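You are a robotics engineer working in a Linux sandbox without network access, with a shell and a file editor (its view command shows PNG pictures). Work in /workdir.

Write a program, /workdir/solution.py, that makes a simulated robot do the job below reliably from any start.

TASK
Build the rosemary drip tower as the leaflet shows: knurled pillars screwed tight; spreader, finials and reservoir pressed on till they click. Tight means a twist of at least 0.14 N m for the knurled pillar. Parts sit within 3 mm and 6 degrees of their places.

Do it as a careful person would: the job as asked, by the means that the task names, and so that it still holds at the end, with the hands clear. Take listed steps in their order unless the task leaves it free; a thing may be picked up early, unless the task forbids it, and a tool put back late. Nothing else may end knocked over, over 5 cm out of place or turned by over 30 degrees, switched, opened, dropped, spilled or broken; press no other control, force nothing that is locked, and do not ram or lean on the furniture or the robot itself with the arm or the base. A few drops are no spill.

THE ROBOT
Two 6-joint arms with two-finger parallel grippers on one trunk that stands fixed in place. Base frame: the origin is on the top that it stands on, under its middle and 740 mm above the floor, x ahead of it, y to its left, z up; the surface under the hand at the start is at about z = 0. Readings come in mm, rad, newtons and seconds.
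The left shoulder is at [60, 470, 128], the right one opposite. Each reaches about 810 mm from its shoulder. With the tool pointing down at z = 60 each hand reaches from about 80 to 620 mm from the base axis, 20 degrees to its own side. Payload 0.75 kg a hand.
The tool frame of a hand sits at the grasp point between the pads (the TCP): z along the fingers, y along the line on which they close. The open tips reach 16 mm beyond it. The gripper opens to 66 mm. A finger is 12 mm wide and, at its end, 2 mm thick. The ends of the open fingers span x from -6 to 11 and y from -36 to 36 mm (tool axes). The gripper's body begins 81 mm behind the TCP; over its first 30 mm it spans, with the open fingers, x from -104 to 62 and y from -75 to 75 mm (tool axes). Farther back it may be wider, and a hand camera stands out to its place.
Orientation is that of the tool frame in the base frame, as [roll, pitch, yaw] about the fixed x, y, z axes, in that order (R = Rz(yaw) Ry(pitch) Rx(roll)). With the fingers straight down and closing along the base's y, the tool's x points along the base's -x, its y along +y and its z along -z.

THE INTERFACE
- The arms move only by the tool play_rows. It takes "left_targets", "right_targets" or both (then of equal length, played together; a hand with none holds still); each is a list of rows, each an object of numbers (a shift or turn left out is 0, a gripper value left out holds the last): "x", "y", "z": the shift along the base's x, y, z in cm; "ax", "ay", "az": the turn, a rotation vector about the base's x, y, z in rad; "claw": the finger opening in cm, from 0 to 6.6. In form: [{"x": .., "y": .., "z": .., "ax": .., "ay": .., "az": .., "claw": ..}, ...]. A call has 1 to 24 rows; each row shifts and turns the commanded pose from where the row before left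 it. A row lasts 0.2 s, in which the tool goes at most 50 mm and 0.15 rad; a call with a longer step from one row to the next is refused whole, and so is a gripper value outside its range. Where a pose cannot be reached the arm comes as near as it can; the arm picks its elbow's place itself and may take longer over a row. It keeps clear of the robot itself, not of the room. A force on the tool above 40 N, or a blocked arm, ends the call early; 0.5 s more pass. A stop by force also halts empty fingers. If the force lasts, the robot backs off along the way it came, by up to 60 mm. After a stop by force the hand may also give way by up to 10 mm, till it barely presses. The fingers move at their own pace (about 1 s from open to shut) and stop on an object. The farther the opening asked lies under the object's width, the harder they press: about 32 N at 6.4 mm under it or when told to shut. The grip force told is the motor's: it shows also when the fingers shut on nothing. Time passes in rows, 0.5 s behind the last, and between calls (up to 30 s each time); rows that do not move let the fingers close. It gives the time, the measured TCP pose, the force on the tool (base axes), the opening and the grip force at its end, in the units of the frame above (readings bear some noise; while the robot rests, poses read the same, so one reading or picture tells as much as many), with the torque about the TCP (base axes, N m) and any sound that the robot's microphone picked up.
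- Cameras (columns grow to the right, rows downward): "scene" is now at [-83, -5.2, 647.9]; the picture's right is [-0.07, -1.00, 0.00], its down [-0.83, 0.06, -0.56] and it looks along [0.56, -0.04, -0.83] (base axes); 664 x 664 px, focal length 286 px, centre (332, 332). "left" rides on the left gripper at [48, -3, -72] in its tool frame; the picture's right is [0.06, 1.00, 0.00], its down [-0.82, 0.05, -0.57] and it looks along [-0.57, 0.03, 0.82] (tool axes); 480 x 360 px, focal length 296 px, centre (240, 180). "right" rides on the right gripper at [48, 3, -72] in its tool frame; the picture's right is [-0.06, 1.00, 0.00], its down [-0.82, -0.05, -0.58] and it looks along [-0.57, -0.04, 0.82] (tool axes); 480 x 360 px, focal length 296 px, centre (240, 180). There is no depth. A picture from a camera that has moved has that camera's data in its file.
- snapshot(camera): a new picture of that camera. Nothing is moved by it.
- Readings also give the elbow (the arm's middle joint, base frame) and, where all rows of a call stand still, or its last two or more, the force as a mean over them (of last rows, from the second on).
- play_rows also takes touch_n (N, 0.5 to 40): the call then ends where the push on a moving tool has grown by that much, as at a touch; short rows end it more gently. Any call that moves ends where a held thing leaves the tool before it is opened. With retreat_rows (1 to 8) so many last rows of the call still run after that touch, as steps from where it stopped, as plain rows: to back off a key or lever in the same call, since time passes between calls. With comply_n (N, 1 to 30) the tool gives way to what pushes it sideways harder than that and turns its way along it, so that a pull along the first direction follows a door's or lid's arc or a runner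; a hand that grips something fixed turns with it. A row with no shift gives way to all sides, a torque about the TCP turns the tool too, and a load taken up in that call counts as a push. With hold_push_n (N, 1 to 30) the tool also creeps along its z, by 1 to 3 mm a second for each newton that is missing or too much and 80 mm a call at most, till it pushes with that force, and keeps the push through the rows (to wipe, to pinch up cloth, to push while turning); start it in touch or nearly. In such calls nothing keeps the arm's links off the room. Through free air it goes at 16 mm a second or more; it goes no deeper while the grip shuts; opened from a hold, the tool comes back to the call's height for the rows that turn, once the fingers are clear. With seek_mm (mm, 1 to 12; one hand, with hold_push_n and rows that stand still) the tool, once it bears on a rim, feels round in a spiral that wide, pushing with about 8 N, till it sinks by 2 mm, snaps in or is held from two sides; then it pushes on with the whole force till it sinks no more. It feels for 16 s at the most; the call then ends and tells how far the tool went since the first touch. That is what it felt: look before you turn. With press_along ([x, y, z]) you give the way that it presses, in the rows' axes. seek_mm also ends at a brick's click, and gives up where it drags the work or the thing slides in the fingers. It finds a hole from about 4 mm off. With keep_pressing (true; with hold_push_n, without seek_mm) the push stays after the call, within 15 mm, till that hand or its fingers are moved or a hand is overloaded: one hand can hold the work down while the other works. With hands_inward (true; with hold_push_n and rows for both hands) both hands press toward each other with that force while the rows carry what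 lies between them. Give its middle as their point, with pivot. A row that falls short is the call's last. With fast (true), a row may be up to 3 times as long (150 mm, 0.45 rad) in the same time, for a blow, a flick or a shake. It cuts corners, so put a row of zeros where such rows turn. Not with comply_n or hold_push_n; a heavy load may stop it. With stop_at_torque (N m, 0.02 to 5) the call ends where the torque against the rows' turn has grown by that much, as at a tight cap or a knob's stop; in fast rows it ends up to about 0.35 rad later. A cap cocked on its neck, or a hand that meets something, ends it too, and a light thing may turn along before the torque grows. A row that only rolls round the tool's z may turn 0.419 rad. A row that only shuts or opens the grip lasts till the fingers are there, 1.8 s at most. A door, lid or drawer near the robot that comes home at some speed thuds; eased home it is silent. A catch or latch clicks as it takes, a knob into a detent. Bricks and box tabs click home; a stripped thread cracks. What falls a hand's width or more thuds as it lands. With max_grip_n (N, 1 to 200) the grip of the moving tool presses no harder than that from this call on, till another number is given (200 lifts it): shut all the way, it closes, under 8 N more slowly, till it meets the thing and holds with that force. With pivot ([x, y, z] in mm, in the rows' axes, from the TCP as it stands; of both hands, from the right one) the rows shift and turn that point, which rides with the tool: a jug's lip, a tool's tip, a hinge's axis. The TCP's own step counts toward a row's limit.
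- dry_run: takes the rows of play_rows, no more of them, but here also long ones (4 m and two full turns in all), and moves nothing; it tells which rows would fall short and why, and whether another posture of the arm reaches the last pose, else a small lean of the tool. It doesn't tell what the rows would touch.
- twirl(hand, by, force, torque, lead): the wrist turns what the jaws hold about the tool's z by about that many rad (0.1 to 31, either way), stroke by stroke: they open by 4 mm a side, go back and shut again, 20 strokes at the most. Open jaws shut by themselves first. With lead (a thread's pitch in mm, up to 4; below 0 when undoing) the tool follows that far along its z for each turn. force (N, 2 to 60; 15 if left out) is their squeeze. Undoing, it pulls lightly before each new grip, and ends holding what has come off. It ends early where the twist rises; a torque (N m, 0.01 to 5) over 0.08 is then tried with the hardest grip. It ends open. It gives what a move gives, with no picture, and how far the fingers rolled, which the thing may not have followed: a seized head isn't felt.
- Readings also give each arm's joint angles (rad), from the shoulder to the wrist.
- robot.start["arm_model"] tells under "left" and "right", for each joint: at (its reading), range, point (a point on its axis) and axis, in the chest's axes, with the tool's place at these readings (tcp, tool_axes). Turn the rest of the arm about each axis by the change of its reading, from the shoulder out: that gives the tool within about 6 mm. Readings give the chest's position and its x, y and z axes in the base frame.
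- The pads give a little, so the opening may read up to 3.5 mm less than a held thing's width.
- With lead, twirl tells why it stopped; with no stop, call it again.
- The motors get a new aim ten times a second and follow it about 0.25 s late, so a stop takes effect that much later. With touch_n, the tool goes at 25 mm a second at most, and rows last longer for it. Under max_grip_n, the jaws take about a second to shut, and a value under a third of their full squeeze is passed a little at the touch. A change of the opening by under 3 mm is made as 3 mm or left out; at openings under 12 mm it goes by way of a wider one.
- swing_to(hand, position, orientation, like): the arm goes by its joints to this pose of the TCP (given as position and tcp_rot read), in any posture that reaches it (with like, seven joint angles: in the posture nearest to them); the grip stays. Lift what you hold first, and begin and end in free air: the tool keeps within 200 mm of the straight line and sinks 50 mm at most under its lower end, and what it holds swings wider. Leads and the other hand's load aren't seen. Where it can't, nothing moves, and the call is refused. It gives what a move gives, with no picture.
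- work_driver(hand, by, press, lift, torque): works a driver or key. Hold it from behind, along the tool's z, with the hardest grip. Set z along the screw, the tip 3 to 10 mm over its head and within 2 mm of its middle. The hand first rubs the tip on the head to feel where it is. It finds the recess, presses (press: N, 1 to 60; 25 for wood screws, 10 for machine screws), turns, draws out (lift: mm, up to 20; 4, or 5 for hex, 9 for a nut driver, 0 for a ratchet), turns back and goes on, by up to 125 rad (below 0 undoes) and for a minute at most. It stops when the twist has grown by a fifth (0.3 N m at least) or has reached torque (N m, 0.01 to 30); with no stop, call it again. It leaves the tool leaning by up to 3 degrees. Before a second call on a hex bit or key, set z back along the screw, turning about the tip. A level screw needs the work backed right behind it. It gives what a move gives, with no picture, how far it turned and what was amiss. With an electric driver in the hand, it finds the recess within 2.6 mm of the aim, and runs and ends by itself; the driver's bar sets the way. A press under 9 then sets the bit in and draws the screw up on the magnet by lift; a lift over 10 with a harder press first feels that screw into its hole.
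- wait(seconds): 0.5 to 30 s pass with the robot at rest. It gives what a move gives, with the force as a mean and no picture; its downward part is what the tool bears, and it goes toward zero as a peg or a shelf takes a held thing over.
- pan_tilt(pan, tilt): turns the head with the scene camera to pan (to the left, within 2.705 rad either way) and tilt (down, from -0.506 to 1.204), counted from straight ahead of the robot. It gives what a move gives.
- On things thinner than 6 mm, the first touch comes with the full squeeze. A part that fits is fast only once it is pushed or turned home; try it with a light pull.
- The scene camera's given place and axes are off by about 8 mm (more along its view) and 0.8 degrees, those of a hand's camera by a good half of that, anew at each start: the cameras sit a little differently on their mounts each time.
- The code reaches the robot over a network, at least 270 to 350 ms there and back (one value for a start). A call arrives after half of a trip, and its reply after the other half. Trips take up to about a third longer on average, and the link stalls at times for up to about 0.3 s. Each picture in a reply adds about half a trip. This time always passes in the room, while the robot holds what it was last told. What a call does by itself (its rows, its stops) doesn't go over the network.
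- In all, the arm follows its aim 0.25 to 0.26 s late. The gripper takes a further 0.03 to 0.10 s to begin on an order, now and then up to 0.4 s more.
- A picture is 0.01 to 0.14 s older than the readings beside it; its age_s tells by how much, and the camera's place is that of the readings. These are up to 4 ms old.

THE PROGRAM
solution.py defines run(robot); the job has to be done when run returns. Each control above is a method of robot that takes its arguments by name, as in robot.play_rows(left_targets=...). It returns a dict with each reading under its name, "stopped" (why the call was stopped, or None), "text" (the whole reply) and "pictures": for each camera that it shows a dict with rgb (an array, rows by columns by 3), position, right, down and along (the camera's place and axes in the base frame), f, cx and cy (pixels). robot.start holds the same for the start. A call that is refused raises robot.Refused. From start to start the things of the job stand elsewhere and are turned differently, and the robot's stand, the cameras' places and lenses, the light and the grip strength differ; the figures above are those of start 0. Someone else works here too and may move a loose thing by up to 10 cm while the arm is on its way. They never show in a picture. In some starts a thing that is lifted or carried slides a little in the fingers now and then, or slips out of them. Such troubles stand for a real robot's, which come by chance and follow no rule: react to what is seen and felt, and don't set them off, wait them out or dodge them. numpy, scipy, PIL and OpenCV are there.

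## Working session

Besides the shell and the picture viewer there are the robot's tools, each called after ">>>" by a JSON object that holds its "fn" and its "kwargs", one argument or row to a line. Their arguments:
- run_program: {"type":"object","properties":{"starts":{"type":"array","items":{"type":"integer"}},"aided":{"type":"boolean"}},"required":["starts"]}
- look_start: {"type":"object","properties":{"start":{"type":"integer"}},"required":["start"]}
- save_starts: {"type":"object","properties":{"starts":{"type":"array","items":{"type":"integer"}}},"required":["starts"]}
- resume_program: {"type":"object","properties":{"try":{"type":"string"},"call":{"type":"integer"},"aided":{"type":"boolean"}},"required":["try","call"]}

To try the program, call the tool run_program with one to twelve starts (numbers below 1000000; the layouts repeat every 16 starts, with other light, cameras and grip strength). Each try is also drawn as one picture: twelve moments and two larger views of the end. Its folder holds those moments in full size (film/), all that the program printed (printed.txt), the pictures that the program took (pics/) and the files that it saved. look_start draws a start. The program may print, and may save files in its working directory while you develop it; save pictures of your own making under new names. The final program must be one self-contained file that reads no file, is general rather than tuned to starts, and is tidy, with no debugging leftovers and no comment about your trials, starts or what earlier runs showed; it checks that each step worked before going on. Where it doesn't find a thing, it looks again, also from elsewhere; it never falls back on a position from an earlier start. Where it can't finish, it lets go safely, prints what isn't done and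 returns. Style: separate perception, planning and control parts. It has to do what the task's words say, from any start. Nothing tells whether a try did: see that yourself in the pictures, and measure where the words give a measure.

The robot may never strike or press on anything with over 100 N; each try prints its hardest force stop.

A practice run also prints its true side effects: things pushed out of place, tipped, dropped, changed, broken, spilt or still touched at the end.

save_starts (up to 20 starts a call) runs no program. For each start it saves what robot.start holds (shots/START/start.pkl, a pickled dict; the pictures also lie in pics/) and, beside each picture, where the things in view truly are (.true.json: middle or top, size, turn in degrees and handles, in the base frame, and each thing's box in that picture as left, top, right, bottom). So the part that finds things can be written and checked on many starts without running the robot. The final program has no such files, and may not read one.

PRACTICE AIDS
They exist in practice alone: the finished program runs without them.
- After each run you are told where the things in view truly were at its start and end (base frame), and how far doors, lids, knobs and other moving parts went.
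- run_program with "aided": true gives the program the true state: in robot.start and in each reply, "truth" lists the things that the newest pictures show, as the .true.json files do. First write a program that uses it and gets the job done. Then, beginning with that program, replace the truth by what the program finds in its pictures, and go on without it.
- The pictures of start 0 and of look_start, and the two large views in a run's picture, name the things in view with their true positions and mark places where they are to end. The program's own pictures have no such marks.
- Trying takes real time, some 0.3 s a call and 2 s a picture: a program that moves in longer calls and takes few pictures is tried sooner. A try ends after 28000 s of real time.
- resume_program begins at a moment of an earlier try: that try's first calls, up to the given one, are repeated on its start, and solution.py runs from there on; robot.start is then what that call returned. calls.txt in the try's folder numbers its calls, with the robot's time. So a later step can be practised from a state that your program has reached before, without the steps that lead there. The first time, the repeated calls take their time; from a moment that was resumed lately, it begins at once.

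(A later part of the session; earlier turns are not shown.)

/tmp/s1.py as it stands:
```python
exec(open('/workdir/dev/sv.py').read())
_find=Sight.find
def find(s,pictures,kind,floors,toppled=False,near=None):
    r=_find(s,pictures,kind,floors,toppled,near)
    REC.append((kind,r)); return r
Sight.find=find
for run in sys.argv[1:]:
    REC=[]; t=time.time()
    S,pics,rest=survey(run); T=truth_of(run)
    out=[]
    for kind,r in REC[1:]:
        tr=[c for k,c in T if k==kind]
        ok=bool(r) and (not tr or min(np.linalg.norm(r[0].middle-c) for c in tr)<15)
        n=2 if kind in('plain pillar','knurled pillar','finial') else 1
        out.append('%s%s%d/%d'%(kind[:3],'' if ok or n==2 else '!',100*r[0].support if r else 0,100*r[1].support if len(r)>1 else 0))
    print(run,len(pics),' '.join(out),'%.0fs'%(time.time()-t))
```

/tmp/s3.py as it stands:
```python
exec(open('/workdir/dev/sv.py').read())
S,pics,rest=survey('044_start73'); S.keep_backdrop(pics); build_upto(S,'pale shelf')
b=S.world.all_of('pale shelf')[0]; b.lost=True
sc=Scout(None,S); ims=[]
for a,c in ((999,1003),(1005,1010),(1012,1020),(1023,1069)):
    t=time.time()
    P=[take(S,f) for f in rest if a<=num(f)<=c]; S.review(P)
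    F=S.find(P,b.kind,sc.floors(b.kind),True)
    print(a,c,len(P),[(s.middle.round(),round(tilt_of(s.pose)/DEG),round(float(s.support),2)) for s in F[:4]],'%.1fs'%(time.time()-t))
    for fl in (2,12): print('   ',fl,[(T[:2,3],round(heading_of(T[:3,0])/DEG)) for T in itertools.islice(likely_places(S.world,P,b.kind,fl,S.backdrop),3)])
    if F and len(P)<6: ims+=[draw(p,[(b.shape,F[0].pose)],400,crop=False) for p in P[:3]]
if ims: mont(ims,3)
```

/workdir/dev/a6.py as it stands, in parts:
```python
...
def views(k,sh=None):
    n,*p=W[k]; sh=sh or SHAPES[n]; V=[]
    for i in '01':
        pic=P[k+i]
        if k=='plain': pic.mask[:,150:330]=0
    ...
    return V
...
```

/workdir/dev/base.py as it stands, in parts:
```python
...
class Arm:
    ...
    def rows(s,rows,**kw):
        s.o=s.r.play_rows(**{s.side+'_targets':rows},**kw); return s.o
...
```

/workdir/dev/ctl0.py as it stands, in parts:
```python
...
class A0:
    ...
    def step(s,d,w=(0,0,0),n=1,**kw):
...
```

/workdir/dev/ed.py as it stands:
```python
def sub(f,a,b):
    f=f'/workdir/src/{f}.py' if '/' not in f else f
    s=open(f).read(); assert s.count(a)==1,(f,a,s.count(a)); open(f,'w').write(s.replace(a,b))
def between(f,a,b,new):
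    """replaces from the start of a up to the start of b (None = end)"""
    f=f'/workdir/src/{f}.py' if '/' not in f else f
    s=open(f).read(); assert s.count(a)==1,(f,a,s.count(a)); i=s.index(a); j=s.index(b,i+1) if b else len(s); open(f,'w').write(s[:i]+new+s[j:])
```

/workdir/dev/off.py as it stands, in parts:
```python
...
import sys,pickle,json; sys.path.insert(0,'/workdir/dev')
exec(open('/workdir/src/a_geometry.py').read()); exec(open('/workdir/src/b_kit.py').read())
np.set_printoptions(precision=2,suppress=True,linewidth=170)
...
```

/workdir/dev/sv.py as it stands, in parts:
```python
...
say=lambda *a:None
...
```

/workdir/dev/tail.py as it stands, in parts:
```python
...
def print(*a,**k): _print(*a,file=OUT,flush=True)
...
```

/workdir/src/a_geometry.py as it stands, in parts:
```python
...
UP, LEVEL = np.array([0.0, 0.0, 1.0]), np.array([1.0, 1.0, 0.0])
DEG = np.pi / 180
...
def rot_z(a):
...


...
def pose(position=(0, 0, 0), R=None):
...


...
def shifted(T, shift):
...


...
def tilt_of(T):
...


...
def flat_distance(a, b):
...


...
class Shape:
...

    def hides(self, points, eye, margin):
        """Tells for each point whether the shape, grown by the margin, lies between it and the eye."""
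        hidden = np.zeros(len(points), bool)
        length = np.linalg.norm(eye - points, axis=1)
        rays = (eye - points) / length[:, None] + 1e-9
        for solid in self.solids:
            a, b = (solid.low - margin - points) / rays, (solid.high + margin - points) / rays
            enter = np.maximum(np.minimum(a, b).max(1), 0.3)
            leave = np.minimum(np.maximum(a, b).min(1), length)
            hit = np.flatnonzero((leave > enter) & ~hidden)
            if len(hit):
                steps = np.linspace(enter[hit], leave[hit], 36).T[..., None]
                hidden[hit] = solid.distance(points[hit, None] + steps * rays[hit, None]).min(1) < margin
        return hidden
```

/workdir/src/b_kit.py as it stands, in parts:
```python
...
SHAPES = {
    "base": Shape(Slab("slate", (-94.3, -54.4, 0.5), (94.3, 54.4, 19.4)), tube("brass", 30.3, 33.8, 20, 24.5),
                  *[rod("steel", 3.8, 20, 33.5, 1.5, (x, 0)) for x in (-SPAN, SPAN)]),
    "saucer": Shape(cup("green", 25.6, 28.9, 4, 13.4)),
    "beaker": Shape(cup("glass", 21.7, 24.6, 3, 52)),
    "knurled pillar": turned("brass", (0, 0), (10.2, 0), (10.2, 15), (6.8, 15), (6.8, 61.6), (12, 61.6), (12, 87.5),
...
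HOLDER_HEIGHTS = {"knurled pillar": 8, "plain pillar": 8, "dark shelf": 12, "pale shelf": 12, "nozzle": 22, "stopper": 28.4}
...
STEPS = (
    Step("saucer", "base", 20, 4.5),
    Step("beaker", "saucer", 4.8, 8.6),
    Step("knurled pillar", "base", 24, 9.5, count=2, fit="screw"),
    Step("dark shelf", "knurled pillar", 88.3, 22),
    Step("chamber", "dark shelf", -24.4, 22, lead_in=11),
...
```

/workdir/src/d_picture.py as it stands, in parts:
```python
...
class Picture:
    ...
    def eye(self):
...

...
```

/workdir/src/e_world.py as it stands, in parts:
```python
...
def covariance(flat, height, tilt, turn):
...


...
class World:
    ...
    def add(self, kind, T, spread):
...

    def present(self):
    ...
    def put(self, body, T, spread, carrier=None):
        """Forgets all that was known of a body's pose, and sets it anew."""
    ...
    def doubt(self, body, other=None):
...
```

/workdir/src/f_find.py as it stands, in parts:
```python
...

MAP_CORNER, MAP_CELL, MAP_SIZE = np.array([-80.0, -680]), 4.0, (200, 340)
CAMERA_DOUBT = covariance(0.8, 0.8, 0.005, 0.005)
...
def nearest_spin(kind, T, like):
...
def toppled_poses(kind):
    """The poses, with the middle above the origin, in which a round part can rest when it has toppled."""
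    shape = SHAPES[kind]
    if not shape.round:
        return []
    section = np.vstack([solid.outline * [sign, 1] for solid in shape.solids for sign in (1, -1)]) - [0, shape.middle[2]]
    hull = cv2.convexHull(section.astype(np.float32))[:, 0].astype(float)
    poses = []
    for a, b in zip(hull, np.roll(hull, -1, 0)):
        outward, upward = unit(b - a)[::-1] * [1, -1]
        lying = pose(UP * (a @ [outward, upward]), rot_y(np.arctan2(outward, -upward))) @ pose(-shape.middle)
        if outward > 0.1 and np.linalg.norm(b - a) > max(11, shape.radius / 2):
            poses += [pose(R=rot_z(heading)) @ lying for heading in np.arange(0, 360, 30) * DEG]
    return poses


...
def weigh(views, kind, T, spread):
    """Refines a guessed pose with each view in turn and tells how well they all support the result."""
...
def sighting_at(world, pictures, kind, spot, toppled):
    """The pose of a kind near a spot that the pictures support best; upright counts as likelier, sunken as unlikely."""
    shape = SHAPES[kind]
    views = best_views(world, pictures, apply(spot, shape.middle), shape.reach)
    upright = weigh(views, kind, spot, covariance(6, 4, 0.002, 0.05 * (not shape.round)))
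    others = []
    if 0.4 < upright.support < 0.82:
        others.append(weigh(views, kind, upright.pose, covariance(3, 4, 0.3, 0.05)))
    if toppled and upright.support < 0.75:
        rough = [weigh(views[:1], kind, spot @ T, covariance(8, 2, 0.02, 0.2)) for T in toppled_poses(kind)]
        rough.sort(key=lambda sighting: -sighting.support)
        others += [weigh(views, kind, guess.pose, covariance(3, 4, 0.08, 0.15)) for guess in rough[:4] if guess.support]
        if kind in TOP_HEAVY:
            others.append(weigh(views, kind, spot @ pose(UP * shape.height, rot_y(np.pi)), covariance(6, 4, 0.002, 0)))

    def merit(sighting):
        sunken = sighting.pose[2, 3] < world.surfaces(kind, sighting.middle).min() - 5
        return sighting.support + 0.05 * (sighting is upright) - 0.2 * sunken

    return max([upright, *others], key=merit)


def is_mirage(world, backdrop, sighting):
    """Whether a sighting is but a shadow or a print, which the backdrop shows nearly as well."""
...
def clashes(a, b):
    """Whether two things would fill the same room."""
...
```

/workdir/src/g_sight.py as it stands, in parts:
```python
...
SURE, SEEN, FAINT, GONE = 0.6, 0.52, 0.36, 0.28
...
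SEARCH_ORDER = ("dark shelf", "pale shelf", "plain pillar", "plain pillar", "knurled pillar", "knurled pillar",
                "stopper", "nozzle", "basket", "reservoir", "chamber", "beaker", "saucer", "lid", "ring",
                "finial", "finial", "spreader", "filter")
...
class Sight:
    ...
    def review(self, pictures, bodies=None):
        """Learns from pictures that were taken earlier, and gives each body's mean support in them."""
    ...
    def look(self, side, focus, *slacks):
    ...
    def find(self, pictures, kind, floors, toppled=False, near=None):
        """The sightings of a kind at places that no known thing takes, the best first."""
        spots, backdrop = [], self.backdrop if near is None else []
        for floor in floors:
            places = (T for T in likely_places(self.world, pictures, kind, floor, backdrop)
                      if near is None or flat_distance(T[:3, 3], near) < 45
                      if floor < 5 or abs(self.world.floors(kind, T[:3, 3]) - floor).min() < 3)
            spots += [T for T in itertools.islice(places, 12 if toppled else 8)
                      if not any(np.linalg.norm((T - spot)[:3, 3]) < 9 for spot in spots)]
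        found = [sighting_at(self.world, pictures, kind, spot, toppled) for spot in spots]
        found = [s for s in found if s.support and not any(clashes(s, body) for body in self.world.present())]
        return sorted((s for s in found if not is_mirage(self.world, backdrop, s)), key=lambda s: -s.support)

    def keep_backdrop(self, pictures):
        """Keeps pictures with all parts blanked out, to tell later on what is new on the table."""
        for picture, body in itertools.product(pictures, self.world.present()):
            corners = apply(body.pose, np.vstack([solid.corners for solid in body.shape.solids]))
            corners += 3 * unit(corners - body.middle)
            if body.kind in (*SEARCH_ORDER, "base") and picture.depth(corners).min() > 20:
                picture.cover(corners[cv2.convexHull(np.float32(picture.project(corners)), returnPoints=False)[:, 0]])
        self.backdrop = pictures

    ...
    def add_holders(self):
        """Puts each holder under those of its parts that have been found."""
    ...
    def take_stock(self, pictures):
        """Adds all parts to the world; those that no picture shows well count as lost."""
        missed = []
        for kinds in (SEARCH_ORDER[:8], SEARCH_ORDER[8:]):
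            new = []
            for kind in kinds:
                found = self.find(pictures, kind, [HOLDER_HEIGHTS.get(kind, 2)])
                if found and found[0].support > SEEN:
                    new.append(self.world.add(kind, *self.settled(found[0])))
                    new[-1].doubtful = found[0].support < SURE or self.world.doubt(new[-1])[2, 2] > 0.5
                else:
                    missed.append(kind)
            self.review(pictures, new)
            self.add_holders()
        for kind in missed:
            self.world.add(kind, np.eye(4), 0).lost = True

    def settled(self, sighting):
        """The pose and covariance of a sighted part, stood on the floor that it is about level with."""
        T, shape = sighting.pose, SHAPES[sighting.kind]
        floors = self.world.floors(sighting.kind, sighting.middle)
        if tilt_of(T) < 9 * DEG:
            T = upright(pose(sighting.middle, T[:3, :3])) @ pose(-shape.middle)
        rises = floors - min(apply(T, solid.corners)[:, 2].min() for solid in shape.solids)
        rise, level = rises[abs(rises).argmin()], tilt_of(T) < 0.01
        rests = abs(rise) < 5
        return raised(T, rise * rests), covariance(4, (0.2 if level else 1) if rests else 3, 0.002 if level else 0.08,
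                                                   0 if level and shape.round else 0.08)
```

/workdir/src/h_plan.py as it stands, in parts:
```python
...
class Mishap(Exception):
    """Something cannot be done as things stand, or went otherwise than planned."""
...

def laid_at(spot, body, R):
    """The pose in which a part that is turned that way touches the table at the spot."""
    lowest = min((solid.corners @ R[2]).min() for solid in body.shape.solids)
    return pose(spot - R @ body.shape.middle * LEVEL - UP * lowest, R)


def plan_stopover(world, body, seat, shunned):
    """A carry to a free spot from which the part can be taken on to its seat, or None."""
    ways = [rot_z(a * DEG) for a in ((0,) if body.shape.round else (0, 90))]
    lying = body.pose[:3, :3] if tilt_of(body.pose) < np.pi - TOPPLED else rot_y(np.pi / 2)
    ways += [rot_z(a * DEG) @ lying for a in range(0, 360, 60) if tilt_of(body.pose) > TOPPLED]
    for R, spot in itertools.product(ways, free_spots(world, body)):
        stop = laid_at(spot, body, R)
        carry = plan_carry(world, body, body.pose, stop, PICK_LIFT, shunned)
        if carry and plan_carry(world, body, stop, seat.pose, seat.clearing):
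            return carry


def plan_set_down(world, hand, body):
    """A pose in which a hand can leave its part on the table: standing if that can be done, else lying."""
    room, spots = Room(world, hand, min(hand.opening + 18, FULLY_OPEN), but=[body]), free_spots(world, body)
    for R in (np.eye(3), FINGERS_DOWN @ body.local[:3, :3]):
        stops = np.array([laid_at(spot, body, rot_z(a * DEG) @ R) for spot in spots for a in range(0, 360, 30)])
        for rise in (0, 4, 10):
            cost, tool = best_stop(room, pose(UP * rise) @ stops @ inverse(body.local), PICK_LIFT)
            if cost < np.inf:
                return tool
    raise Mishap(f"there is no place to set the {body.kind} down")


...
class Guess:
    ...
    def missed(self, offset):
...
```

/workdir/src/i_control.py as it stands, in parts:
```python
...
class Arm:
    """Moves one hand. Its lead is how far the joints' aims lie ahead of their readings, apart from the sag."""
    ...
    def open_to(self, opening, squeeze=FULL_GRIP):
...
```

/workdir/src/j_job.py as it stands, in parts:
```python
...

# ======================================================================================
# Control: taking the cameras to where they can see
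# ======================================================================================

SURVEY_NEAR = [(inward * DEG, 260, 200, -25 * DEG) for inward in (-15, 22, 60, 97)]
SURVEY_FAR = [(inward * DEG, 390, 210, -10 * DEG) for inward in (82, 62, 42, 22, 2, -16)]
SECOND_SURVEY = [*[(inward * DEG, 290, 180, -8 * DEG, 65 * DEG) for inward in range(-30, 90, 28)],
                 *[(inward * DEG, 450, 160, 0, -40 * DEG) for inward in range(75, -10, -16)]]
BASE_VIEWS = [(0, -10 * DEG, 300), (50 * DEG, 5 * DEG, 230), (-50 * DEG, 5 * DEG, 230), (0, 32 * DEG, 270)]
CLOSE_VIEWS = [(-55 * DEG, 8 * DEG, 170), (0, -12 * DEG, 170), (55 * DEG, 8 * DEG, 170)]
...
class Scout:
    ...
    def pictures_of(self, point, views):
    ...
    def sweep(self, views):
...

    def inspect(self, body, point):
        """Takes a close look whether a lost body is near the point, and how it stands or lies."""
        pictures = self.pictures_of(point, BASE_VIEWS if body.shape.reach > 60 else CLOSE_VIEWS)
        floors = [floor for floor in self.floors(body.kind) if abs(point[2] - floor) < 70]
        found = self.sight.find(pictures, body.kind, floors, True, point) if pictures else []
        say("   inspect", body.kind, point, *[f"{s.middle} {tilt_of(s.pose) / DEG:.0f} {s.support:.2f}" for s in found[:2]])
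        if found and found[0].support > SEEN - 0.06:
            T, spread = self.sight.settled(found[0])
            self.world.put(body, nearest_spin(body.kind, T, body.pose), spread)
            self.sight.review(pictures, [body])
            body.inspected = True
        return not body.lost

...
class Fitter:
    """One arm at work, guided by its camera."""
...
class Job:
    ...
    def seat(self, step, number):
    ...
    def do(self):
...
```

```bash
cd /workdir/dev; cat > /tmp/e1.py <<'E'
from ed import *
sub('a_geometry','''    def hides(self, points, eye, margin):''','''    def laid(self, R):
        """The pose in which it touches the table when it is turned that way, with its middle above the origin."""
        return pose(-R @ self.middle * LEVEL - UP * min((solid.corners @ R[2]).min() for solid in self.solids), R)

    def hides(self, points, eye, margin):''')
between('h_plan','def laid_at(','def plan_stopover','')
sub('h_plan','stop = laid_at(spot, body, R)','stop = shifted(body.shape.laid(R), spot)')
sub('h_plan','[laid_at(spot, body, rot_z(a * DEG) @ R) for','[shifted(body.shape.laid(rot_z(a * DEG) @ R), spot) for')
sub('f_find','''    """The poses, with the middle above the origin, in which a round part can rest when it has toppled."""
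    shape = SHAPES[kind]
    if not shape.round:
        return []
''','''    """The poses, with the middle above the origin, in which a round part can lie and a flat one can lean on something."""
    shape = SHAPES[kind]
    if not shape.round:
        leans = itertools.product([(rot_y, 8), (rot_y, 17), (rot_y, 30), (rot_x, 18), (rot_x, 42)], (DEG, -DEG))
        return [shape.laid(turn(degrees * sign)) for (turn, degrees), sign in leans]
''')
sub('f_find','''        rough = [weigh(views[:1], kind, spot @ T, covariance(8, 2, 0.02, 0.2)) for T in toppled_poses(kind)]
''','''        spread = covariance(8, 2, 0.02, 0.2) if shape.round else covariance(8, 5, 0.08, 0.1)
        rough = [weigh(views[:1], kind, spot @ T, spread) for T in toppled_poses(kind)]
''')
sub('g_sight','if tilt_of(T) < 9 * DEG:','if tilt_of(T) < (9 if shape.round else 2.5) * DEG:')
between('g_sight','''        missed = []
        for kinds in (SEARCH_ORDER[:8]''','''    def settled''','''        missed = []
        for kinds, least in ((SEARCH_ORDER[:8], SEEN), (SEARCH_ORDER[8:], SEEN), (missed, FAINT + 0.06)):
            new = []
            for kind in kinds:
                found = self.find(pictures, kind, [HOLDER_HEIGHTS.get(kind, 2)])
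                if found and found[0].support > least:
                    new.append(self.world.add(kind, *self.settled(found[0])))
                    new[-1].doubtful = found[0].support < SURE or self.world.doubt(new[-1])[2, 2] > 0.5
                elif kinds is missed:
                    self.world.add(kind, np.eye(4), 0).lost = True
                else:
                    missed.append(kind)
            self.review(pictures, new)
            self.add_holders()

''')
sub('g_sight','"""Adds all parts to the world; those that no picture shows well count as lost."""','"""Adds all parts to the world, the faint ones last; those that no picture shows count as lost."""')
between('j_job','    def inspect(self, body, point):','''

# ======================================================================================
# Control: taking a part''','''    def inspect(self, body, points):
        """Looks closely for a lost body at one point after the other till it shows for sure, and goes by the best look."""
        looks = []
        for point in points:
            pictures = self.pictures_of(point, BASE_VIEWS if body.shape.reach > 60 else CLOSE_VIEWS)
            floors = [floor for floor in self.floors(body.kind) if abs(point[2] - floor) < 70]
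            found = self.sight.find(pictures, body.kind, floors, True, point) if pictures else []
            say("   inspect", body.kind, point, *[f"{s.middle} {tilt_of(s.pose) / DEG:.0f} {s.support:.2f}" for s in found[:2]])
            looks += [(sighting, pictures) for sighting in found if sighting.support > SEEN - 0.06]
            if found and found[0].support > SURE:
                break
        if looks:
            sighting, pictures = max(looks, key=lambda look: look[0].support)
            T, spread = self.sight.settled(sighting)
            self.world.put(body, nearest_spin(body.kind, T, body.pose), spread)
            self.sight.review(pictures, [body])
            body.inspected = True
        return not body.lost

    def search(self, body, earlier):
        """Looks for a lost body ever farther afield. One that no hand has been at yet is first taken to be standing."""
        rounds = (lambda: earlier or self.pictures_of(body.middle * LEVEL, BASE_VIEWS[:3]),
                  lambda: self.sweep(SECOND_SURVEY), lambda: self.sweep(SURVEY_NEAR + SURVEY_FAR))
        for pictures in rounds:
            found = self.sight.find(pictures(), body.kind, self.floors(body.kind), not earlier or pictures is rounds[-1])
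            if self.inspect(body, [sighting.middle for sighting in found[:3] if sighting.support > FAINT]):
                return
        body.sought = True
        print(f"The {body.kind} is nowhere to be seen.")

    def clear_doubts(self, earlier=None):
        for body in self.world.bodies:
            if body.doubtful:
                body.lost, body.doubtful = True, False
                self.inspect(body, [body.middle])
        for body in self.world.bodies:
            if body.lost and not body.sought:
                self.search(body, earlier)
''')
between('g_sight','''        found = [s for s in found if s.support and not any(clashes''','''    def keep_backdrop''','''        distinct = []
        for sighting in sorted(found, key=lambda s: -s.support):
            if sighting.support and not any(clashes(sighting, other) for other in self.world.present() + distinct):
                distinct += [sighting] * (not is_mirage(self.world, backdrop, sighting))
        return distinct

''')
E
PYTHONPATH=. python /tmp/e1.py; cd ..; python /tmp/s3.py
```

```text
999 1003 3 [(array([445., -76.,  29.]), 13, 0.88), (array([446., -77.,  27.]), 11, 0.76)] 6.9s
    2 [(array([452., -68.]), 90), (array([ 408., -108.]), 39), (array([ 548., -264.]), 162)]
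    12 [(array([452., -76.]), 96), (array([ 552., -268.]), 174), (array([448., -28.]), 90)]
1005 1010 3 [(array([445., -76.,  29.]), 13, 0.87), (array([445., -76.,  29.]), 13, 0.87), (array([483., 116.,  44.]), 31, 0.31)] 9.2s
    2 [(array([452., -68.]), 90), (array([ 552., -264.]), 174), (array([404., -96.]), 36)]
    12 [(array([448., -76.]), 90), (array([ 552., -268.]), 0), (array([452., -24.]), 87)]
1012 1020 5 [(array([445., -53.,  24.]), 12, 0.48), (array([528., -93.,  18.]), 14, 0.34), (array([483., 102.,  55.]), 35, 0.26)] 6.8s
    2 [(array([448., -16.]), 0), (array([484., -52.]), 129), (array([ 356., -148.]), 66)]
    12 [(array([484., -64.]), 138), (array([ 552., -268.]), 0), (array([444., -24.]), 93)]
1023 1069 23 [(array([446., -75.,  28.]), 13, 0.89), (array([451., -75.,  23.]), 13, 0.75), (array([-92., -94.,  21.]), 46, 0.54), (array([-91., 103.,  20.]), 14, 0.49)] 13.9s
    2 [(array([464., -72.]), 105), (array([ 68., -68.]), 30), (array([ 580., -264.]), 0)]
    12 [(array([456., -72.]), 102), (array([100., -80.]), 69), (array([ 576., -272.]), 174)]
```

View /tmp/m.jpg

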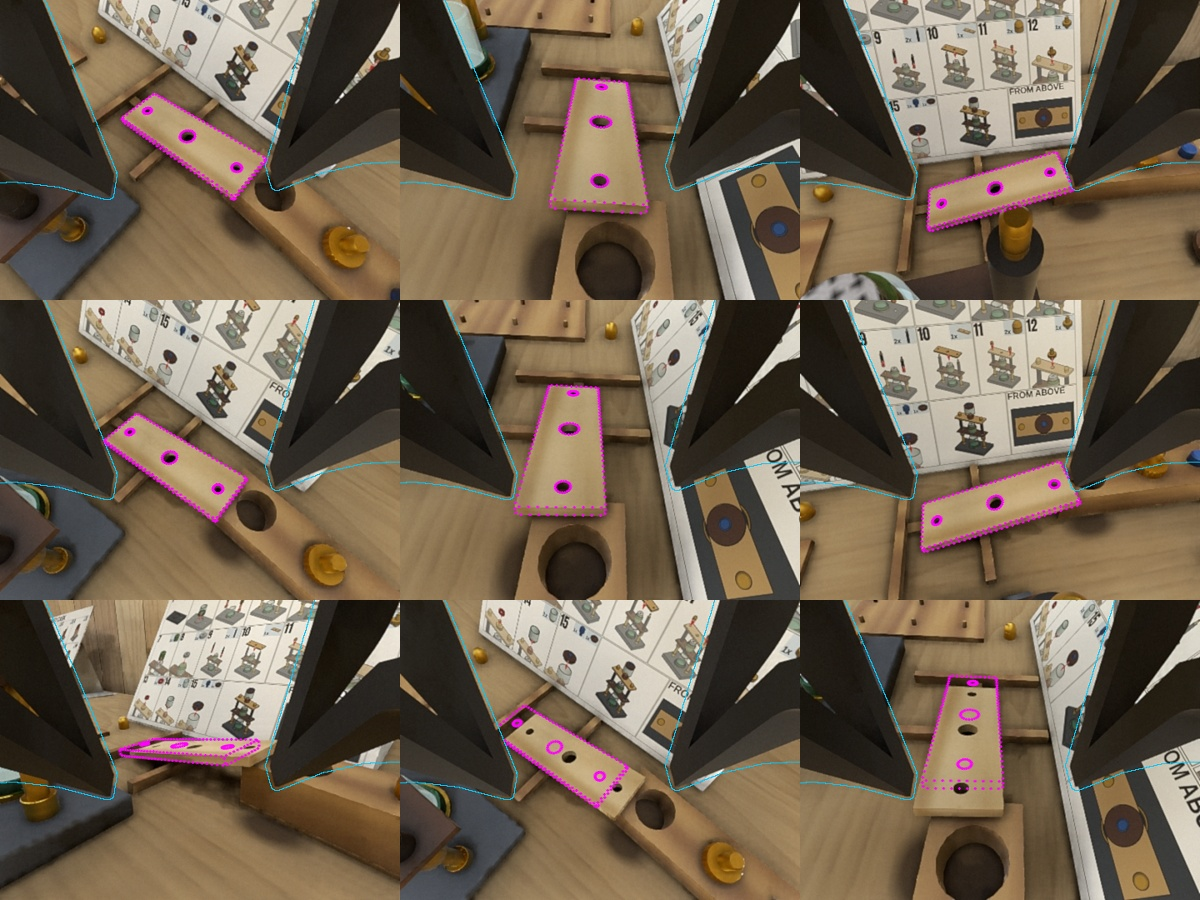

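```bash
cd /workdir/dev; cat > /tmp/e2.py <<'E'
from ed import *
sub('f_find','covariance(8, 5, 0.08, 0.1)','covariance(13, 5, 0.08, 0.1)')
sub('f_find','np.array([-80.0, -680]), 4.0, (200, 340)','np.array([-32.0, -680]), 4.0, (188, 340)')
between('g_sight','''        distinct = []
''','''    def keep_backdrop''','''        found = [s for s in found if s.support and not any(clashes(s, body) for body in self.world.present())]
        found = sorted((s for s in found if not is_mirage(self.world, backdrop, s)), key=lambda s: -s.support)
        return [s for k, s in enumerate(found)
                if all(flat_distance(s.middle, better.middle) > SHAPES[kind].reach / 2 for better in found[:k])]

''')
E
PYTHONPATH=. python /tmp/e2.py; cd ..; python /tmp/s3.py | grep -v "^    "; python /tmp/s1.py 044_start75 044_start70; sed -n '/def take_stock/,/def settled/p' src/g_sight.py
```

```text
999 1003 3 [(array([445., -76.,  29.]), 13, 0.88), (array([416., 130.,  70.]), 13, 0.1)] 7.9s
1005 1010 3 [(array([445., -76.,  29.]), 13, 0.87), (array([483.,  99.,  55.]), 36, 0.26)] 9.9s
1012 1020 5 [(array([445., -76.,  28.]), 13, 0.88), (array([524., -92.,  18.]), 13, 0.37), (array([483.,  98.,  58.]), 35, 0.26)] 8.9s
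1023 1069 23 [(array([445., -76.,  28.]), 13, 0.89)] 14.7s
044_start75 27 dar78/0 pal80/0 pla76/73 pla73/0 knu71/59 knu59/29 sto75/0 noz70/27 bas65/0 res84/69 cha74/53 bea81/46 sau67/0 lid70/14 rin91/0 fin75/74 fin74/51 spr64/44 fil50/30 fil50/36 12s
044_start70 29 dar72/0 pal79/0 pla80/74 pla74/27 knu74/69 knu69/0 sto82/0 noz50/30 bas73/55 res86/0 cha79/60 bea84/28 sau74/0 lid72/0 rin83/0 fin82/78 fin78/40 spr75/41 fil64/36 noz67/0 13s
    def take_stock(self, pictures):
        """Adds all parts to the world, the faint ones last; those that no picture shows count as lost."""
        missed = []
        for kinds, least in ((SEARCH_ORDER[:8], SEEN), (SEARCH_ORDER[8:], SEEN), (missed, FAINT + 0.06)):
            new = []
            for kind in kinds:
                found = self.find(pictures, kind, [HOLDER_HEIGHTS.get(kind, 2)])
                if found and found[0].support > least:
                    new.append(self.world.add(kind, *self.settled(found[0])))
                    new[-1].doubtful = found[0].support < SURE or self.world.doubt(new[-1])[2, 2] > 0.5
                elif kinds is missed:
                    self.world.add(kind, np.eye(4), 0).lost = True
                else:
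                    missed.append(kind)
            self.review(pictures, new)
            self.add_holders()

    def settled(self, sighting):
```

```bash
cd /workdir/runs; grep -H "left the tool" */printed.txt */out.txt 2>/dev/null | grep -v '^\S*:   !' | cut -c1-90 | head -40; ls -d 02[2-8]* 03[2-4]* 03[6-7]* 040* 044* | wc -l; grep -B3 -A8 "left the tool" 026*/out.txt 027*/out.txt 034*/out.txt | grep -v "^--" | grep -E "look|inspect|place cost" | cut -c1-170 | head -30
```

```text
010_start0/printed.txt:  ! [('stopped', 'stopped in row 6 (left hand): the held thing left
032_start56/printed.txt:Trying again: stopped in row 7 (right hand): the held thing left t
040_start64/printed.txt:Trying again: stopped in row 12 (right hand): the held thing left 
044_start73/printed.txt:Trying again: stopped in row 9 (right hand): the held thing left t
022_start1/out.txt:Trying again: stopped in row 4 (left hand): the held thing left the too
022_start4/out.txt:Trying again: stopped in row 6 (left hand): the held thing left the too
024_start1/out.txt:Trying again: stopped in row 4 (left hand): the held thing left the too
029_start40/out.txt:Trying again: stopped in row 6 (right hand): the held thing left the t
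029_start41/out.txt:Trying again: stopped in row 6 (right hand): the held thing left the t
029_start41/out.txt:Trying again: stopped in row 6 (right hand): the held thing left the t
029_start43/out.txt:Trying again: stopped in row 8 (right hand): the held thing left the t
030_start50/out.txt:Trying again: stopped in row 6 (right hand): the held thing left the t
031_start49/out.txt:Trying again: stopped in row 5 (right hand): the held thing left the t
033_start28/out.txt:Trying again: stopped in row 6 (right hand): the held thing left the t
033_start34/out.txt:Trying again: stopped in row 1 (right hand): the held thing left the t
034_start41/out.txt:Trying again: stopped in row 6 (right hand): the held thing left the t
034_start41/out.txt:Trying again: stopped in row 1 (right hand): the held thing left the t
035_start42/out.txt:Trying again: stopped in row 8 (right hand): the held thing left the t
035_start42/out.txt:Trying again: stopped in row 6 (left hand): the held thing left the to
035_start43/out.txt:Trying again: stopped in row 8 (left hand): the held thing left the to
64
034_start41/out.txt-    look 1127 0.71/0.92  
034_start41/out.txt-    look 1129 0.72/1.00  
034_start41/out.txt-   inspect reservoir [ 533.1 -411.4   27. ] [ 532.9 -411.4   27. ] 0 0.80
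034_start41/out.txt-    look 1155 0.75/0.93  
034_start41/out.txt-    look 1157 0.75/1.00  
034_start41/out.txt-    look 1166 0.70/0.80  
034_start41/out.txt-  place cost 0.0 [ 1.1  0.3  1.   0.   1.4 -0. ]
034_start41/out.txt-    look 1168 0.61/0.80  pal65 noz8 rin56
```

```bash
cd /workdir; cat > dev/x7.py <<'E'
# recovery test: lets go of about every second part once, at a chance row of its way to the tower
def experiment(job):
    k0=int(os.path.basename(os.getcwd()).split('start')[1]); order=[(s.kind,n) for s in STEPS for n in range(s.count)]
    rng=np.random.default_rng(k0)
    todo={o for i,o in enumerate(order) if (i+k0)%2==0 or 'shelf' in o[0]}; _place=Fitter.place; _send=Arm.send; armed=[]
    def send(a,rows,aim,**k):
        if armed and len(rows)>3:
            armed.clear(); n=min(int(rng.integers(3,12)),len(rows)); rows=[dict(r) for r in rows[:n]]
            rows[max(n-3,0)]['claw']=a.release_opening/10; print('   drop row',n)
            try: _send(a,rows,aim)
            except Mishap: pass
            a.lead*=0; print('   dropped at',a.hand.pose[:3,3]); a.open_to(0); raise Mishap('left')
        return _send(a,rows,aim,**k)
    def place(s,seat):
        key=(seat.step.kind,len(job.tower.get(seat.step.kind,[])))
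        if key in todo: todo.discard(key); print('Trying DROP',key); armed.append(1)
        return _place(s,seat)
    Fitter.place=place; Arm.send=send; job.do()
E
KEEP=0 EXP=dev/x7.py ./mk
```

```text
(no output)
```

>>> {"fn": "run_program", "kwargs": {
  "starts": [70,71,72,73,74,75],
  "aided": true
}}

```text
start 70: the program ran to its end; ended at 2936 s after 1882 calls; force stops 2, the hardest at 40 N; side effects: none; picture: runs/048_start70/film.png
truly, at the start (base frame, mm): tower base middle [280.0, 2.0, 17.0], turned -88.0 degrees; drip saucer middle [238.0, -232.0, 7.0], turned 62.0 degrees; beaker middle [349.0, -198.0, 26.0], turned 66.0 degrees; plain pillar middle [420.0, 155.0, 58.0], turned -90.0 degrees; plain pillar middle [345.0, 155.0, 58.0], turned -90.0 degrees; dark shelf middle [392.0, 11.0, 16.0], turned -90.0 degrees; pale shelf middle [468.0, 11.0, 16.0], turned -90.0 degrees; herb chamber middle [241.0, -148.0, 31.0], turned -6.0 degrees; stem filter middle [87.0, -176.0, 35.0], turned -163.0 degrees; rosemary basket middle [512.0, 312.0, 19.0], turned 50.0 degrees; drip nozzle middle [444.0, -230.0, 46.0], turned -92.0 degrees; sealing ring middle [364.0, 360.0, 4.0], turned -117.0 degrees; reservoir lid middle [363.0, -381.0, 8.0], turned 168.0 degrees; vent stopper middle [441.0, -290.0, 41.0], turned -92.0 degrees; knurled pillar middle [420.0, 295.0, 63.0], turned -90.0 degrees; finial middle [481.0, 182.0, 11.0], turned -141.0 degrees
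truly, at the end (base frame, mm): tower base middle [278.0, 1.0, 17.0], turned -89.0 degrees; drip saucer middle [279.0, 2.0, 27.0], turned 46.0 degrees; beaker middle [280.0, 2.0, 51.0], turned 81.0 degrees; plain pillar middle [277.0, 69.0, 166.0], turned 15.0 degrees; plain pillar middle [280.0, -67.0, 166.0], turned -103.0 degrees; dark shelf middle [278.0, 0.0, 112.0], turned -89.0 degrees; pale shelf middle [279.0, 1.0, 202.0], turned -89.0 degrees; herb chamber middle [278.0, 1.0, 115.0], turned 11.0 degrees; rosemary basket middle [278.0, 2.0, 139.0], turned -7.0 degrees; drip nozzle middle [279.0, 1.0, 212.0], turned -11.0 degrees; sealing ring middle [278.0, 1.0, 220.0], turned -101.0 degrees; reservoir lid middle [278.0, 1.0, 280.0], turned -118.0 degrees; vent stopper middle [278.0, 1.0, 288.0], turned 51.0 degrees; knurled pillar middle [277.0, 69.0, 75.0], turned -82.0 degrees; finial middle [280.0, -67.0, 217.0], turned 171.0 degrees; knurled pillar middle [280.0, -67.0, 75.0], turned -139.0 degrees
cpu 176 calls 1882 The tower is built.

start 71: the program ran to its end; ended at 582 s after 209 calls; force stops 0; side effects: none; picture: runs/048_start71/film.png
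truly, at the start (base frame, mm): tower base middle [189.0, 57.0, 17.0], turned 83.0 degrees; drip saucer middle [152.0, -115.0, 7.0], turned 81.0 degrees; beaker middle [70.0, -170.0, 26.0], turned 89.0 degrees; plain pillar middle [370.0, 205.0, 58.0], turned -90.0 degrees; plain pillar middle [295.0, 205.0, 58.0], turned -90.0 degrees; dark shelf middle [327.0, 66.0, 16.0], turned -98.0 degrees; pale shelf middle [402.0, 56.0, 16.0], turned -98.0 degrees; herb chamber middle [292.0, -228.0, 31.0], turned 100.0 degrees; stem filter middle [493.0, -281.0, 35.0], turned -154.0 degrees; rosemary basket middle [230.0, 317.0, 27.0], turned -68.0 degrees; drip nozzle middle [405.0, -198.0, 46.0], turned -94.0 degrees; sealing ring middle [461.0, 288.0, 4.0], turned 0.0 degrees; reservoir lid middle [102.0, -300.0, 8.0], turned 139.0 degrees; vent stopper middle [401.0, -258.0, 41.0], turned -94.0 degrees; knurled pillar middle [370.0, 345.0, 63.0], turned -90.0 degrees; finial middle [239.0, 396.0, 9.0], turned -4.0 degrees
truly, at the end (base frame, mm): tower base middle [189.0, 57.0, 17.0], turned 83.0 degrees; drip saucer middle [189.0, 58.0, 27.0], turned 95.0 degrees; beaker middle [194.0, -100.0, 25.0], turned -2.0 degrees; plain pillar middle [370.0, 205.0, 58.0], turned -90.0 degrees; plain pillar middle [295.0, 205.0, 58.0], turned -90.0 degrees; dark shelf middle [327.0, 66.0, 16.0], turned -98.0 degrees; pale shelf middle [402.0, 56.0, 16.0], turned -98.0 degrees; herb chamber middle [292.0, -228.0, 31.0], turned 100.0 degrees; stem filter middle [493.0, -281.0, 35.0], turned -154.0 degrees; rosemary basket middle [230.0, 317.0, 27.0], turned -68.0 degrees; drip nozzle middle [405.0, -198.0, 46.0], turned -94.0 degrees; sealing ring middle [461.0, 288.0,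 4.0], turned 0.0 degrees; reservoir lid middle [102.0, -300.0, 8.0], turned 139.0 degrees; vent stopper middle [401.0, -258.0, 41.0], turned -94.0 degrees; knurled pillar middle [370.0, 345.0, 63.0], turned -90.0 degrees; finial middle [239.0, 396.0, 9.0], turned -4.0 degrees
cpu 268 calls 209 Giving up: no beaker can be reached. Not fitted: beaker, knurled pillar, dark shelf, chamber, filter, basket,

start 72: the program ran to its end; ended at 323 s after 162 calls; force stops 0; side effects: none; picture: runs/048_start72/film.png
truly, at the start (base frame, mm): tower base middle [240.0, -60.0, 17.0], turned -90.0 degrees; drip saucer middle [531.0, -388.0, 7.0], turned -171.0 degrees; beaker middle [34.0, -333.0, 26.0], turned 22.0 degrees; plain pillar middle [370.0, 105.0, 58.0], turned -90.0 degrees; plain pillar middle [295.0, 105.0, 58.0], turned -90.0 degrees; dark shelf middle [354.0, -60.0, 16.0], turned -90.0 degrees; pale shelf middle [430.0, -60.0, 16.0], turned -90.0 degrees; herb chamber middle [258.0, -397.0, 31.0], turned -70.0 degrees; stem filter middle [205.0, -318.0, 35.0], turned 171.0 degrees; rosemary basket middle [455.0, 280.0, 19.0], turned -123.0 degrees; drip nozzle middle [424.0, -328.0, 46.0], turned -88.0 degrees; sealing ring middle [132.0, 110.0, 4.0], turned -75.0 degrees; reservoir lid middle [223.0, -224.0, 8.0], turned 114.0 degrees; vent stopper middle [426.0, -388.0, 41.0], turned -88.0 degrees; knurled pillar middle [370.0, 245.0, 63.0], turned -90.0 degrees; finial middle [462.0, 189.0, 11.0], turned -15.0 degrees
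truly, at the end (base frame, mm): tower base middle [240.0, -60.0, 17.0], turned -90.0 degrees; drip saucer middle [489.0, -308.0, 7.0], turned -169.0 degrees; beaker middle [34.0, -333.0, 26.0], turned 22.0 degrees; plain pillar middle [370.0, 105.0, 58.0], turned -90.0 degrees; plain pillar middle [295.0, 105.0, 58.0], turned -90.0 degrees; dark shelf middle [354.0, -60.0, 16.0], turned -90.0 degrees; pale shelf middle [430.0, -60.0, 16.0], turned -90.0 degrees; herb chamber middle [258.0, -397.0, 31.0], turned -70.0 degrees; stem filter middle [205.0, -318.0, 35.0], turned 171.0 degrees; rosemary basket middle [455.0, 280.0, 19.0], turned -123.0 degrees; drip nozzle middle [424.0, -328.0, 46.0], turned -88.0 degrees; sealing ring middle [132.0, 110.0, 4.0], turned -75.0 degrees; reservoir lid middle [223.0, -224.0, 8.0], turned 114.0 degrees; vent stopper middle [426.0, -388.0, 41.0], turned -88.0 degrees; knurled pillar middle [370.0, 245.0, 63.0], turned -90.0 degrees; finial middle [462.0, 189.0, 11.0], turned -15.0 degrees
cpu 45 calls 162 Giving up: no saucer can be reached. Not fitted: saucer, beaker, knurled pillar, dark shelf, chamber, filter,

start 73: the program ran to its end; ended at 2922 s after 1595 calls; force stops 0; side effects: cask leaflet was pushed out of place; picture: runs/048_start73/film.png
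truly, at the start (base frame, mm): tower base middle [292.0, 5.0, 17.0], turned -87.0 degrees; drip saucer middle [190.0, -256.0, 7.0], turned 131.0 degrees; beaker middle [109.0, -41.0, 26.0], turned 123.0 degrees; plain pillar middle [418.0, 160.0, 58.0], turned -89.0 degrees; plain pillar middle [344.0, 158.0, 58.0], turned -89.0 degrees; dark shelf middle [404.0, -10.0, 16.0], turned -90.0 degrees; pale shelf middle [480.0, -10.0, 16.0], turned -90.0 degrees; herb chamber middle [513.0, -264.0, 31.0], turned -89.0 degrees; stem filter middle [598.0, -269.0, 35.0], turned -26.0 degrees; rosemary basket middle [247.0, 197.0, 27.0], turned 17.0 degrees; drip nozzle middle [446.0, -259.0, 46.0], turned -93.0 degrees; sealing ring middle [105.0, 199.0, 4.0], turned 34.0 degrees; reservoir lid middle [332.0, -298.0, 8.0], turned -43.0 degrees; vent stopper middle [443.0, -319.0, 41.0], turned -93.0 degrees; knurled pillar middle [416.0, 300.0, 63.0], turned -89.0 degrees; finial middle [487.0, 152.0, 11.0], turned 117.0 degrees
truly, at the end (base frame, mm): tower base middle [292.0, 4.0, 17.0], turned -87.0 degrees; drip saucer middle [291.0, 4.0, 27.0], turned 131.0 degrees; beaker middle [291.0, 4.0, 51.0], turned -74.0 degrees; plain pillar middle [418.0, 160.0, 58.0], turned -89.0 degrees; plain pillar middle [343.0, 158.0, 58.0], turned -89.0 degrees; dark shelf middle [291.0, 4.0, 112.0], turned -87.0 degrees; pale shelf middle [480.0, -10.0, 16.0], turned -90.0 degrees; herb chamber middle [117.0, 119.0, 31.0], turned 46.0 degrees; stem filter middle [117.0, 119.0, 48.0], turned 33.0 degrees; rosemary basket middle [247.0, 197.0, 27.0], turned 17.0 degrees; drip nozzle middle [446.0, -259.0, 46.0], turned -93.0 degrees; sealing ring middle [105.0, 199.0, 4.0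], turned 34.0 degrees; reservoir lid middle [332.0, -298.0, 8.0], turned -43.0 degrees; vent stopper middle [443.0, -319.0, 41.0], turned -93.0 degrees; knurled pillar middle [295.0, -64.0, 75.0], turned -114.0 degrees; finial middle [473.0, 128.0, 11.0], turned 108.0 degrees
cpu 267 calls 1595 Giving up: row 5 (row 5: joint 5 at its end (1 is at the shoulder); short by 10.0 mm and 0.0 rad). Not fitted:

start 74: the program ran to its end; ended at 3091 s after 1874 calls; force stops 2, the hardest at 40 N; side effects: none; picture: runs/048_start74/film.png
truly, at the start (base frame, mm): tower base middle [227.0, -2.0, 17.0], turned -68.0 degrees; drip saucer middle [90.0, -139.0, 7.0], turned 176.0 degrees; beaker middle [298.0, -195.0, 26.0], turned -170.0 degrees; plain pillar middle [420.0, 155.0, 58.0], turned -90.0 degrees; plain pillar middle [345.0, 155.0, 58.0], turned -90.0 degrees; dark shelf middle [384.0, 20.0, 16.0], turned -88.0 degrees; pale shelf middle [460.0, 23.0, 16.0], turned -88.0 degrees; herb chamber middle [291.0, -476.0, 31.0], turned 141.0 degrees; stem filter middle [193.0, -326.0, 35.0], turned 163.0 degrees; rosemary basket middle [159.0, 204.0, 19.0], turned -39.0 degrees; drip nozzle middle [406.0, -254.0, 46.0], turned -84.0 degrees; sealing ring middle [513.0, 287.0, 4.0], turned 41.0 degrees; reservoir lid middle [551.0, -433.0, 8.0], turned 17.0 degrees; vent stopper middle [411.0, -314.0, 41.0], turned -84.0 degrees; knurled pillar middle [420.0, 295.0, 63.0], turned -90.0 degrees; finial middle [279.0, 265.0, 19.0], turned 8.0 degrees
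truly, at the end (base frame, mm): tower base middle [186.0, 13.0, 17.0], turned -52.0 degrees; drip saucer middle [186.0, 12.0, 27.0], turned 172.0 degrees; beaker middle [186.0, 12.0, 51.0], turned -136.0 degrees; plain pillar middle [145.0, 67.0, 166.0], turned -147.0 degrees; plain pillar middle [227.0, -41.0, 166.0], turned -87.0 degrees; dark shelf middle [186.0, 12.0, 112.0], turned -53.0 degrees; pale shelf middle [185.0, 12.0, 202.0], turned -53.0 degrees; herb chamber middle [188.0, 12.0, 115.0], turned -99.0 degrees; stem filter middle [188.0, 12.0, 132.0], turned -144.0 degrees; rosemary basket middle [189.0, 11.0, 139.0], turned -25.0 degrees; drip nozzle middle [185.0, 13.0, 212.0], turned -4.0 degrees; sealing ring middle [185.0, 14.0, 220.0], turned -18.0 degrees; reservoir lid middle [185.0, 12.0, 280.0], turned 107.0 degrees; vent stopper middle [185.0, 12.0, 288.0], turned -11.0 degrees; knurled pillar middle [144.0, 67.0, 75.0], turned 11.0 degrees; finial middle [145.0, 67.0, 217.0], turned -22.0 degrees
cpu 195 calls 1874 The tower is built.

start 75: the program ran to its end; ended at 2646 s after 1646 calls; force stops 0; side effects: none; picture: runs/048_start75/film.png
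truly, at the start (base frame, mm): tower base middle [201.0, -7.0, 17.0], turned 6.0 degrees; drip saucer middle [247.0, -205.0, 7.0], turned -35.0 degrees; beaker middle [218.0, -348.0, 26.0], turned 118.0 degrees; plain pillar middle [420.0, 155.0, 58.0], turned -90.0 degrees; plain pillar middle [345.0, 155.0, 58.0], turned -90.0 degrees; dark shelf middle [374.0, 1.0, 16.0], turned -97.0 degrees; pale shelf middle [450.0, -8.0, 16.0], turned -97.0 degrees; herb chamber middle [542.0, -299.0, 31.0], turned 37.0 degrees; stem filter middle [117.0, -146.0, 35.0], turned -105.0 degrees; rosemary basket middle [499.0, 341.0, 19.0], turned -156.0 degrees; drip nozzle middle [445.0, -254.0, 46.0], turned -85.0 degrees; sealing ring middle [119.0, 160.0, 4.0], turned -36.0 degrees; reservoir lid middle [329.0, -394.0, 8.0], turned -178.0 degrees; vent stopper middle [450.0, -314.0, 41.0], turned -85.0 degrees; knurled pillar middle [420.0, 295.0, 63.0], turned -90.0 degrees; finial middle [212.0, 358.0, 11.0], turned 75.0 degrees
truly, at the end (base frame, mm): tower base middle [200.0, -8.0, 17.0], turned 6.0 degrees; drip saucer middle [201.0, -8.0, 27.0], turned -6.0 degrees; beaker middle [202.0, -8.0, 51.0], turned -176.0 degrees; plain pillar middle [268.0, -1.0, 166.0], turned -105.0 degrees; plain pillar middle [133.0, -15.0, 166.0], turned -179.0 degrees; dark shelf middle [201.0, -8.0, 112.0], turned 6.0 degrees; pale shelf middle [201.0, -8.0, 202.0], turned 6.0 degrees; herb chamber middle [200.0, -7.0, 115.0], turned -8.0 degrees; stem filter middle [200.0, -7.0, 132.0], turned -105.0 degrees; rosemary basket middle [200.0, -7.0, 139.0], turned -159.0 degrees; drip nozzle middle [200.0, -8.0, 212.0], turned -40.0 degrees; sealing ring middle [200.0, -8.0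, 220.0], turned -78.0 degrees; reservoir lid middle [201.0, -9.0, 280.0], turned -86.0 degrees; vent stopper middle [201.0, -9.0, 288.0], turned -10.0 degrees; knurled pillar middle [268.0, -1.0, 75.0], turned -164.0 degrees; finial middle [268.0, -1.0, 217.0], turned -44.0 degrees
cpu 135 calls 1646 The tower is built.
```

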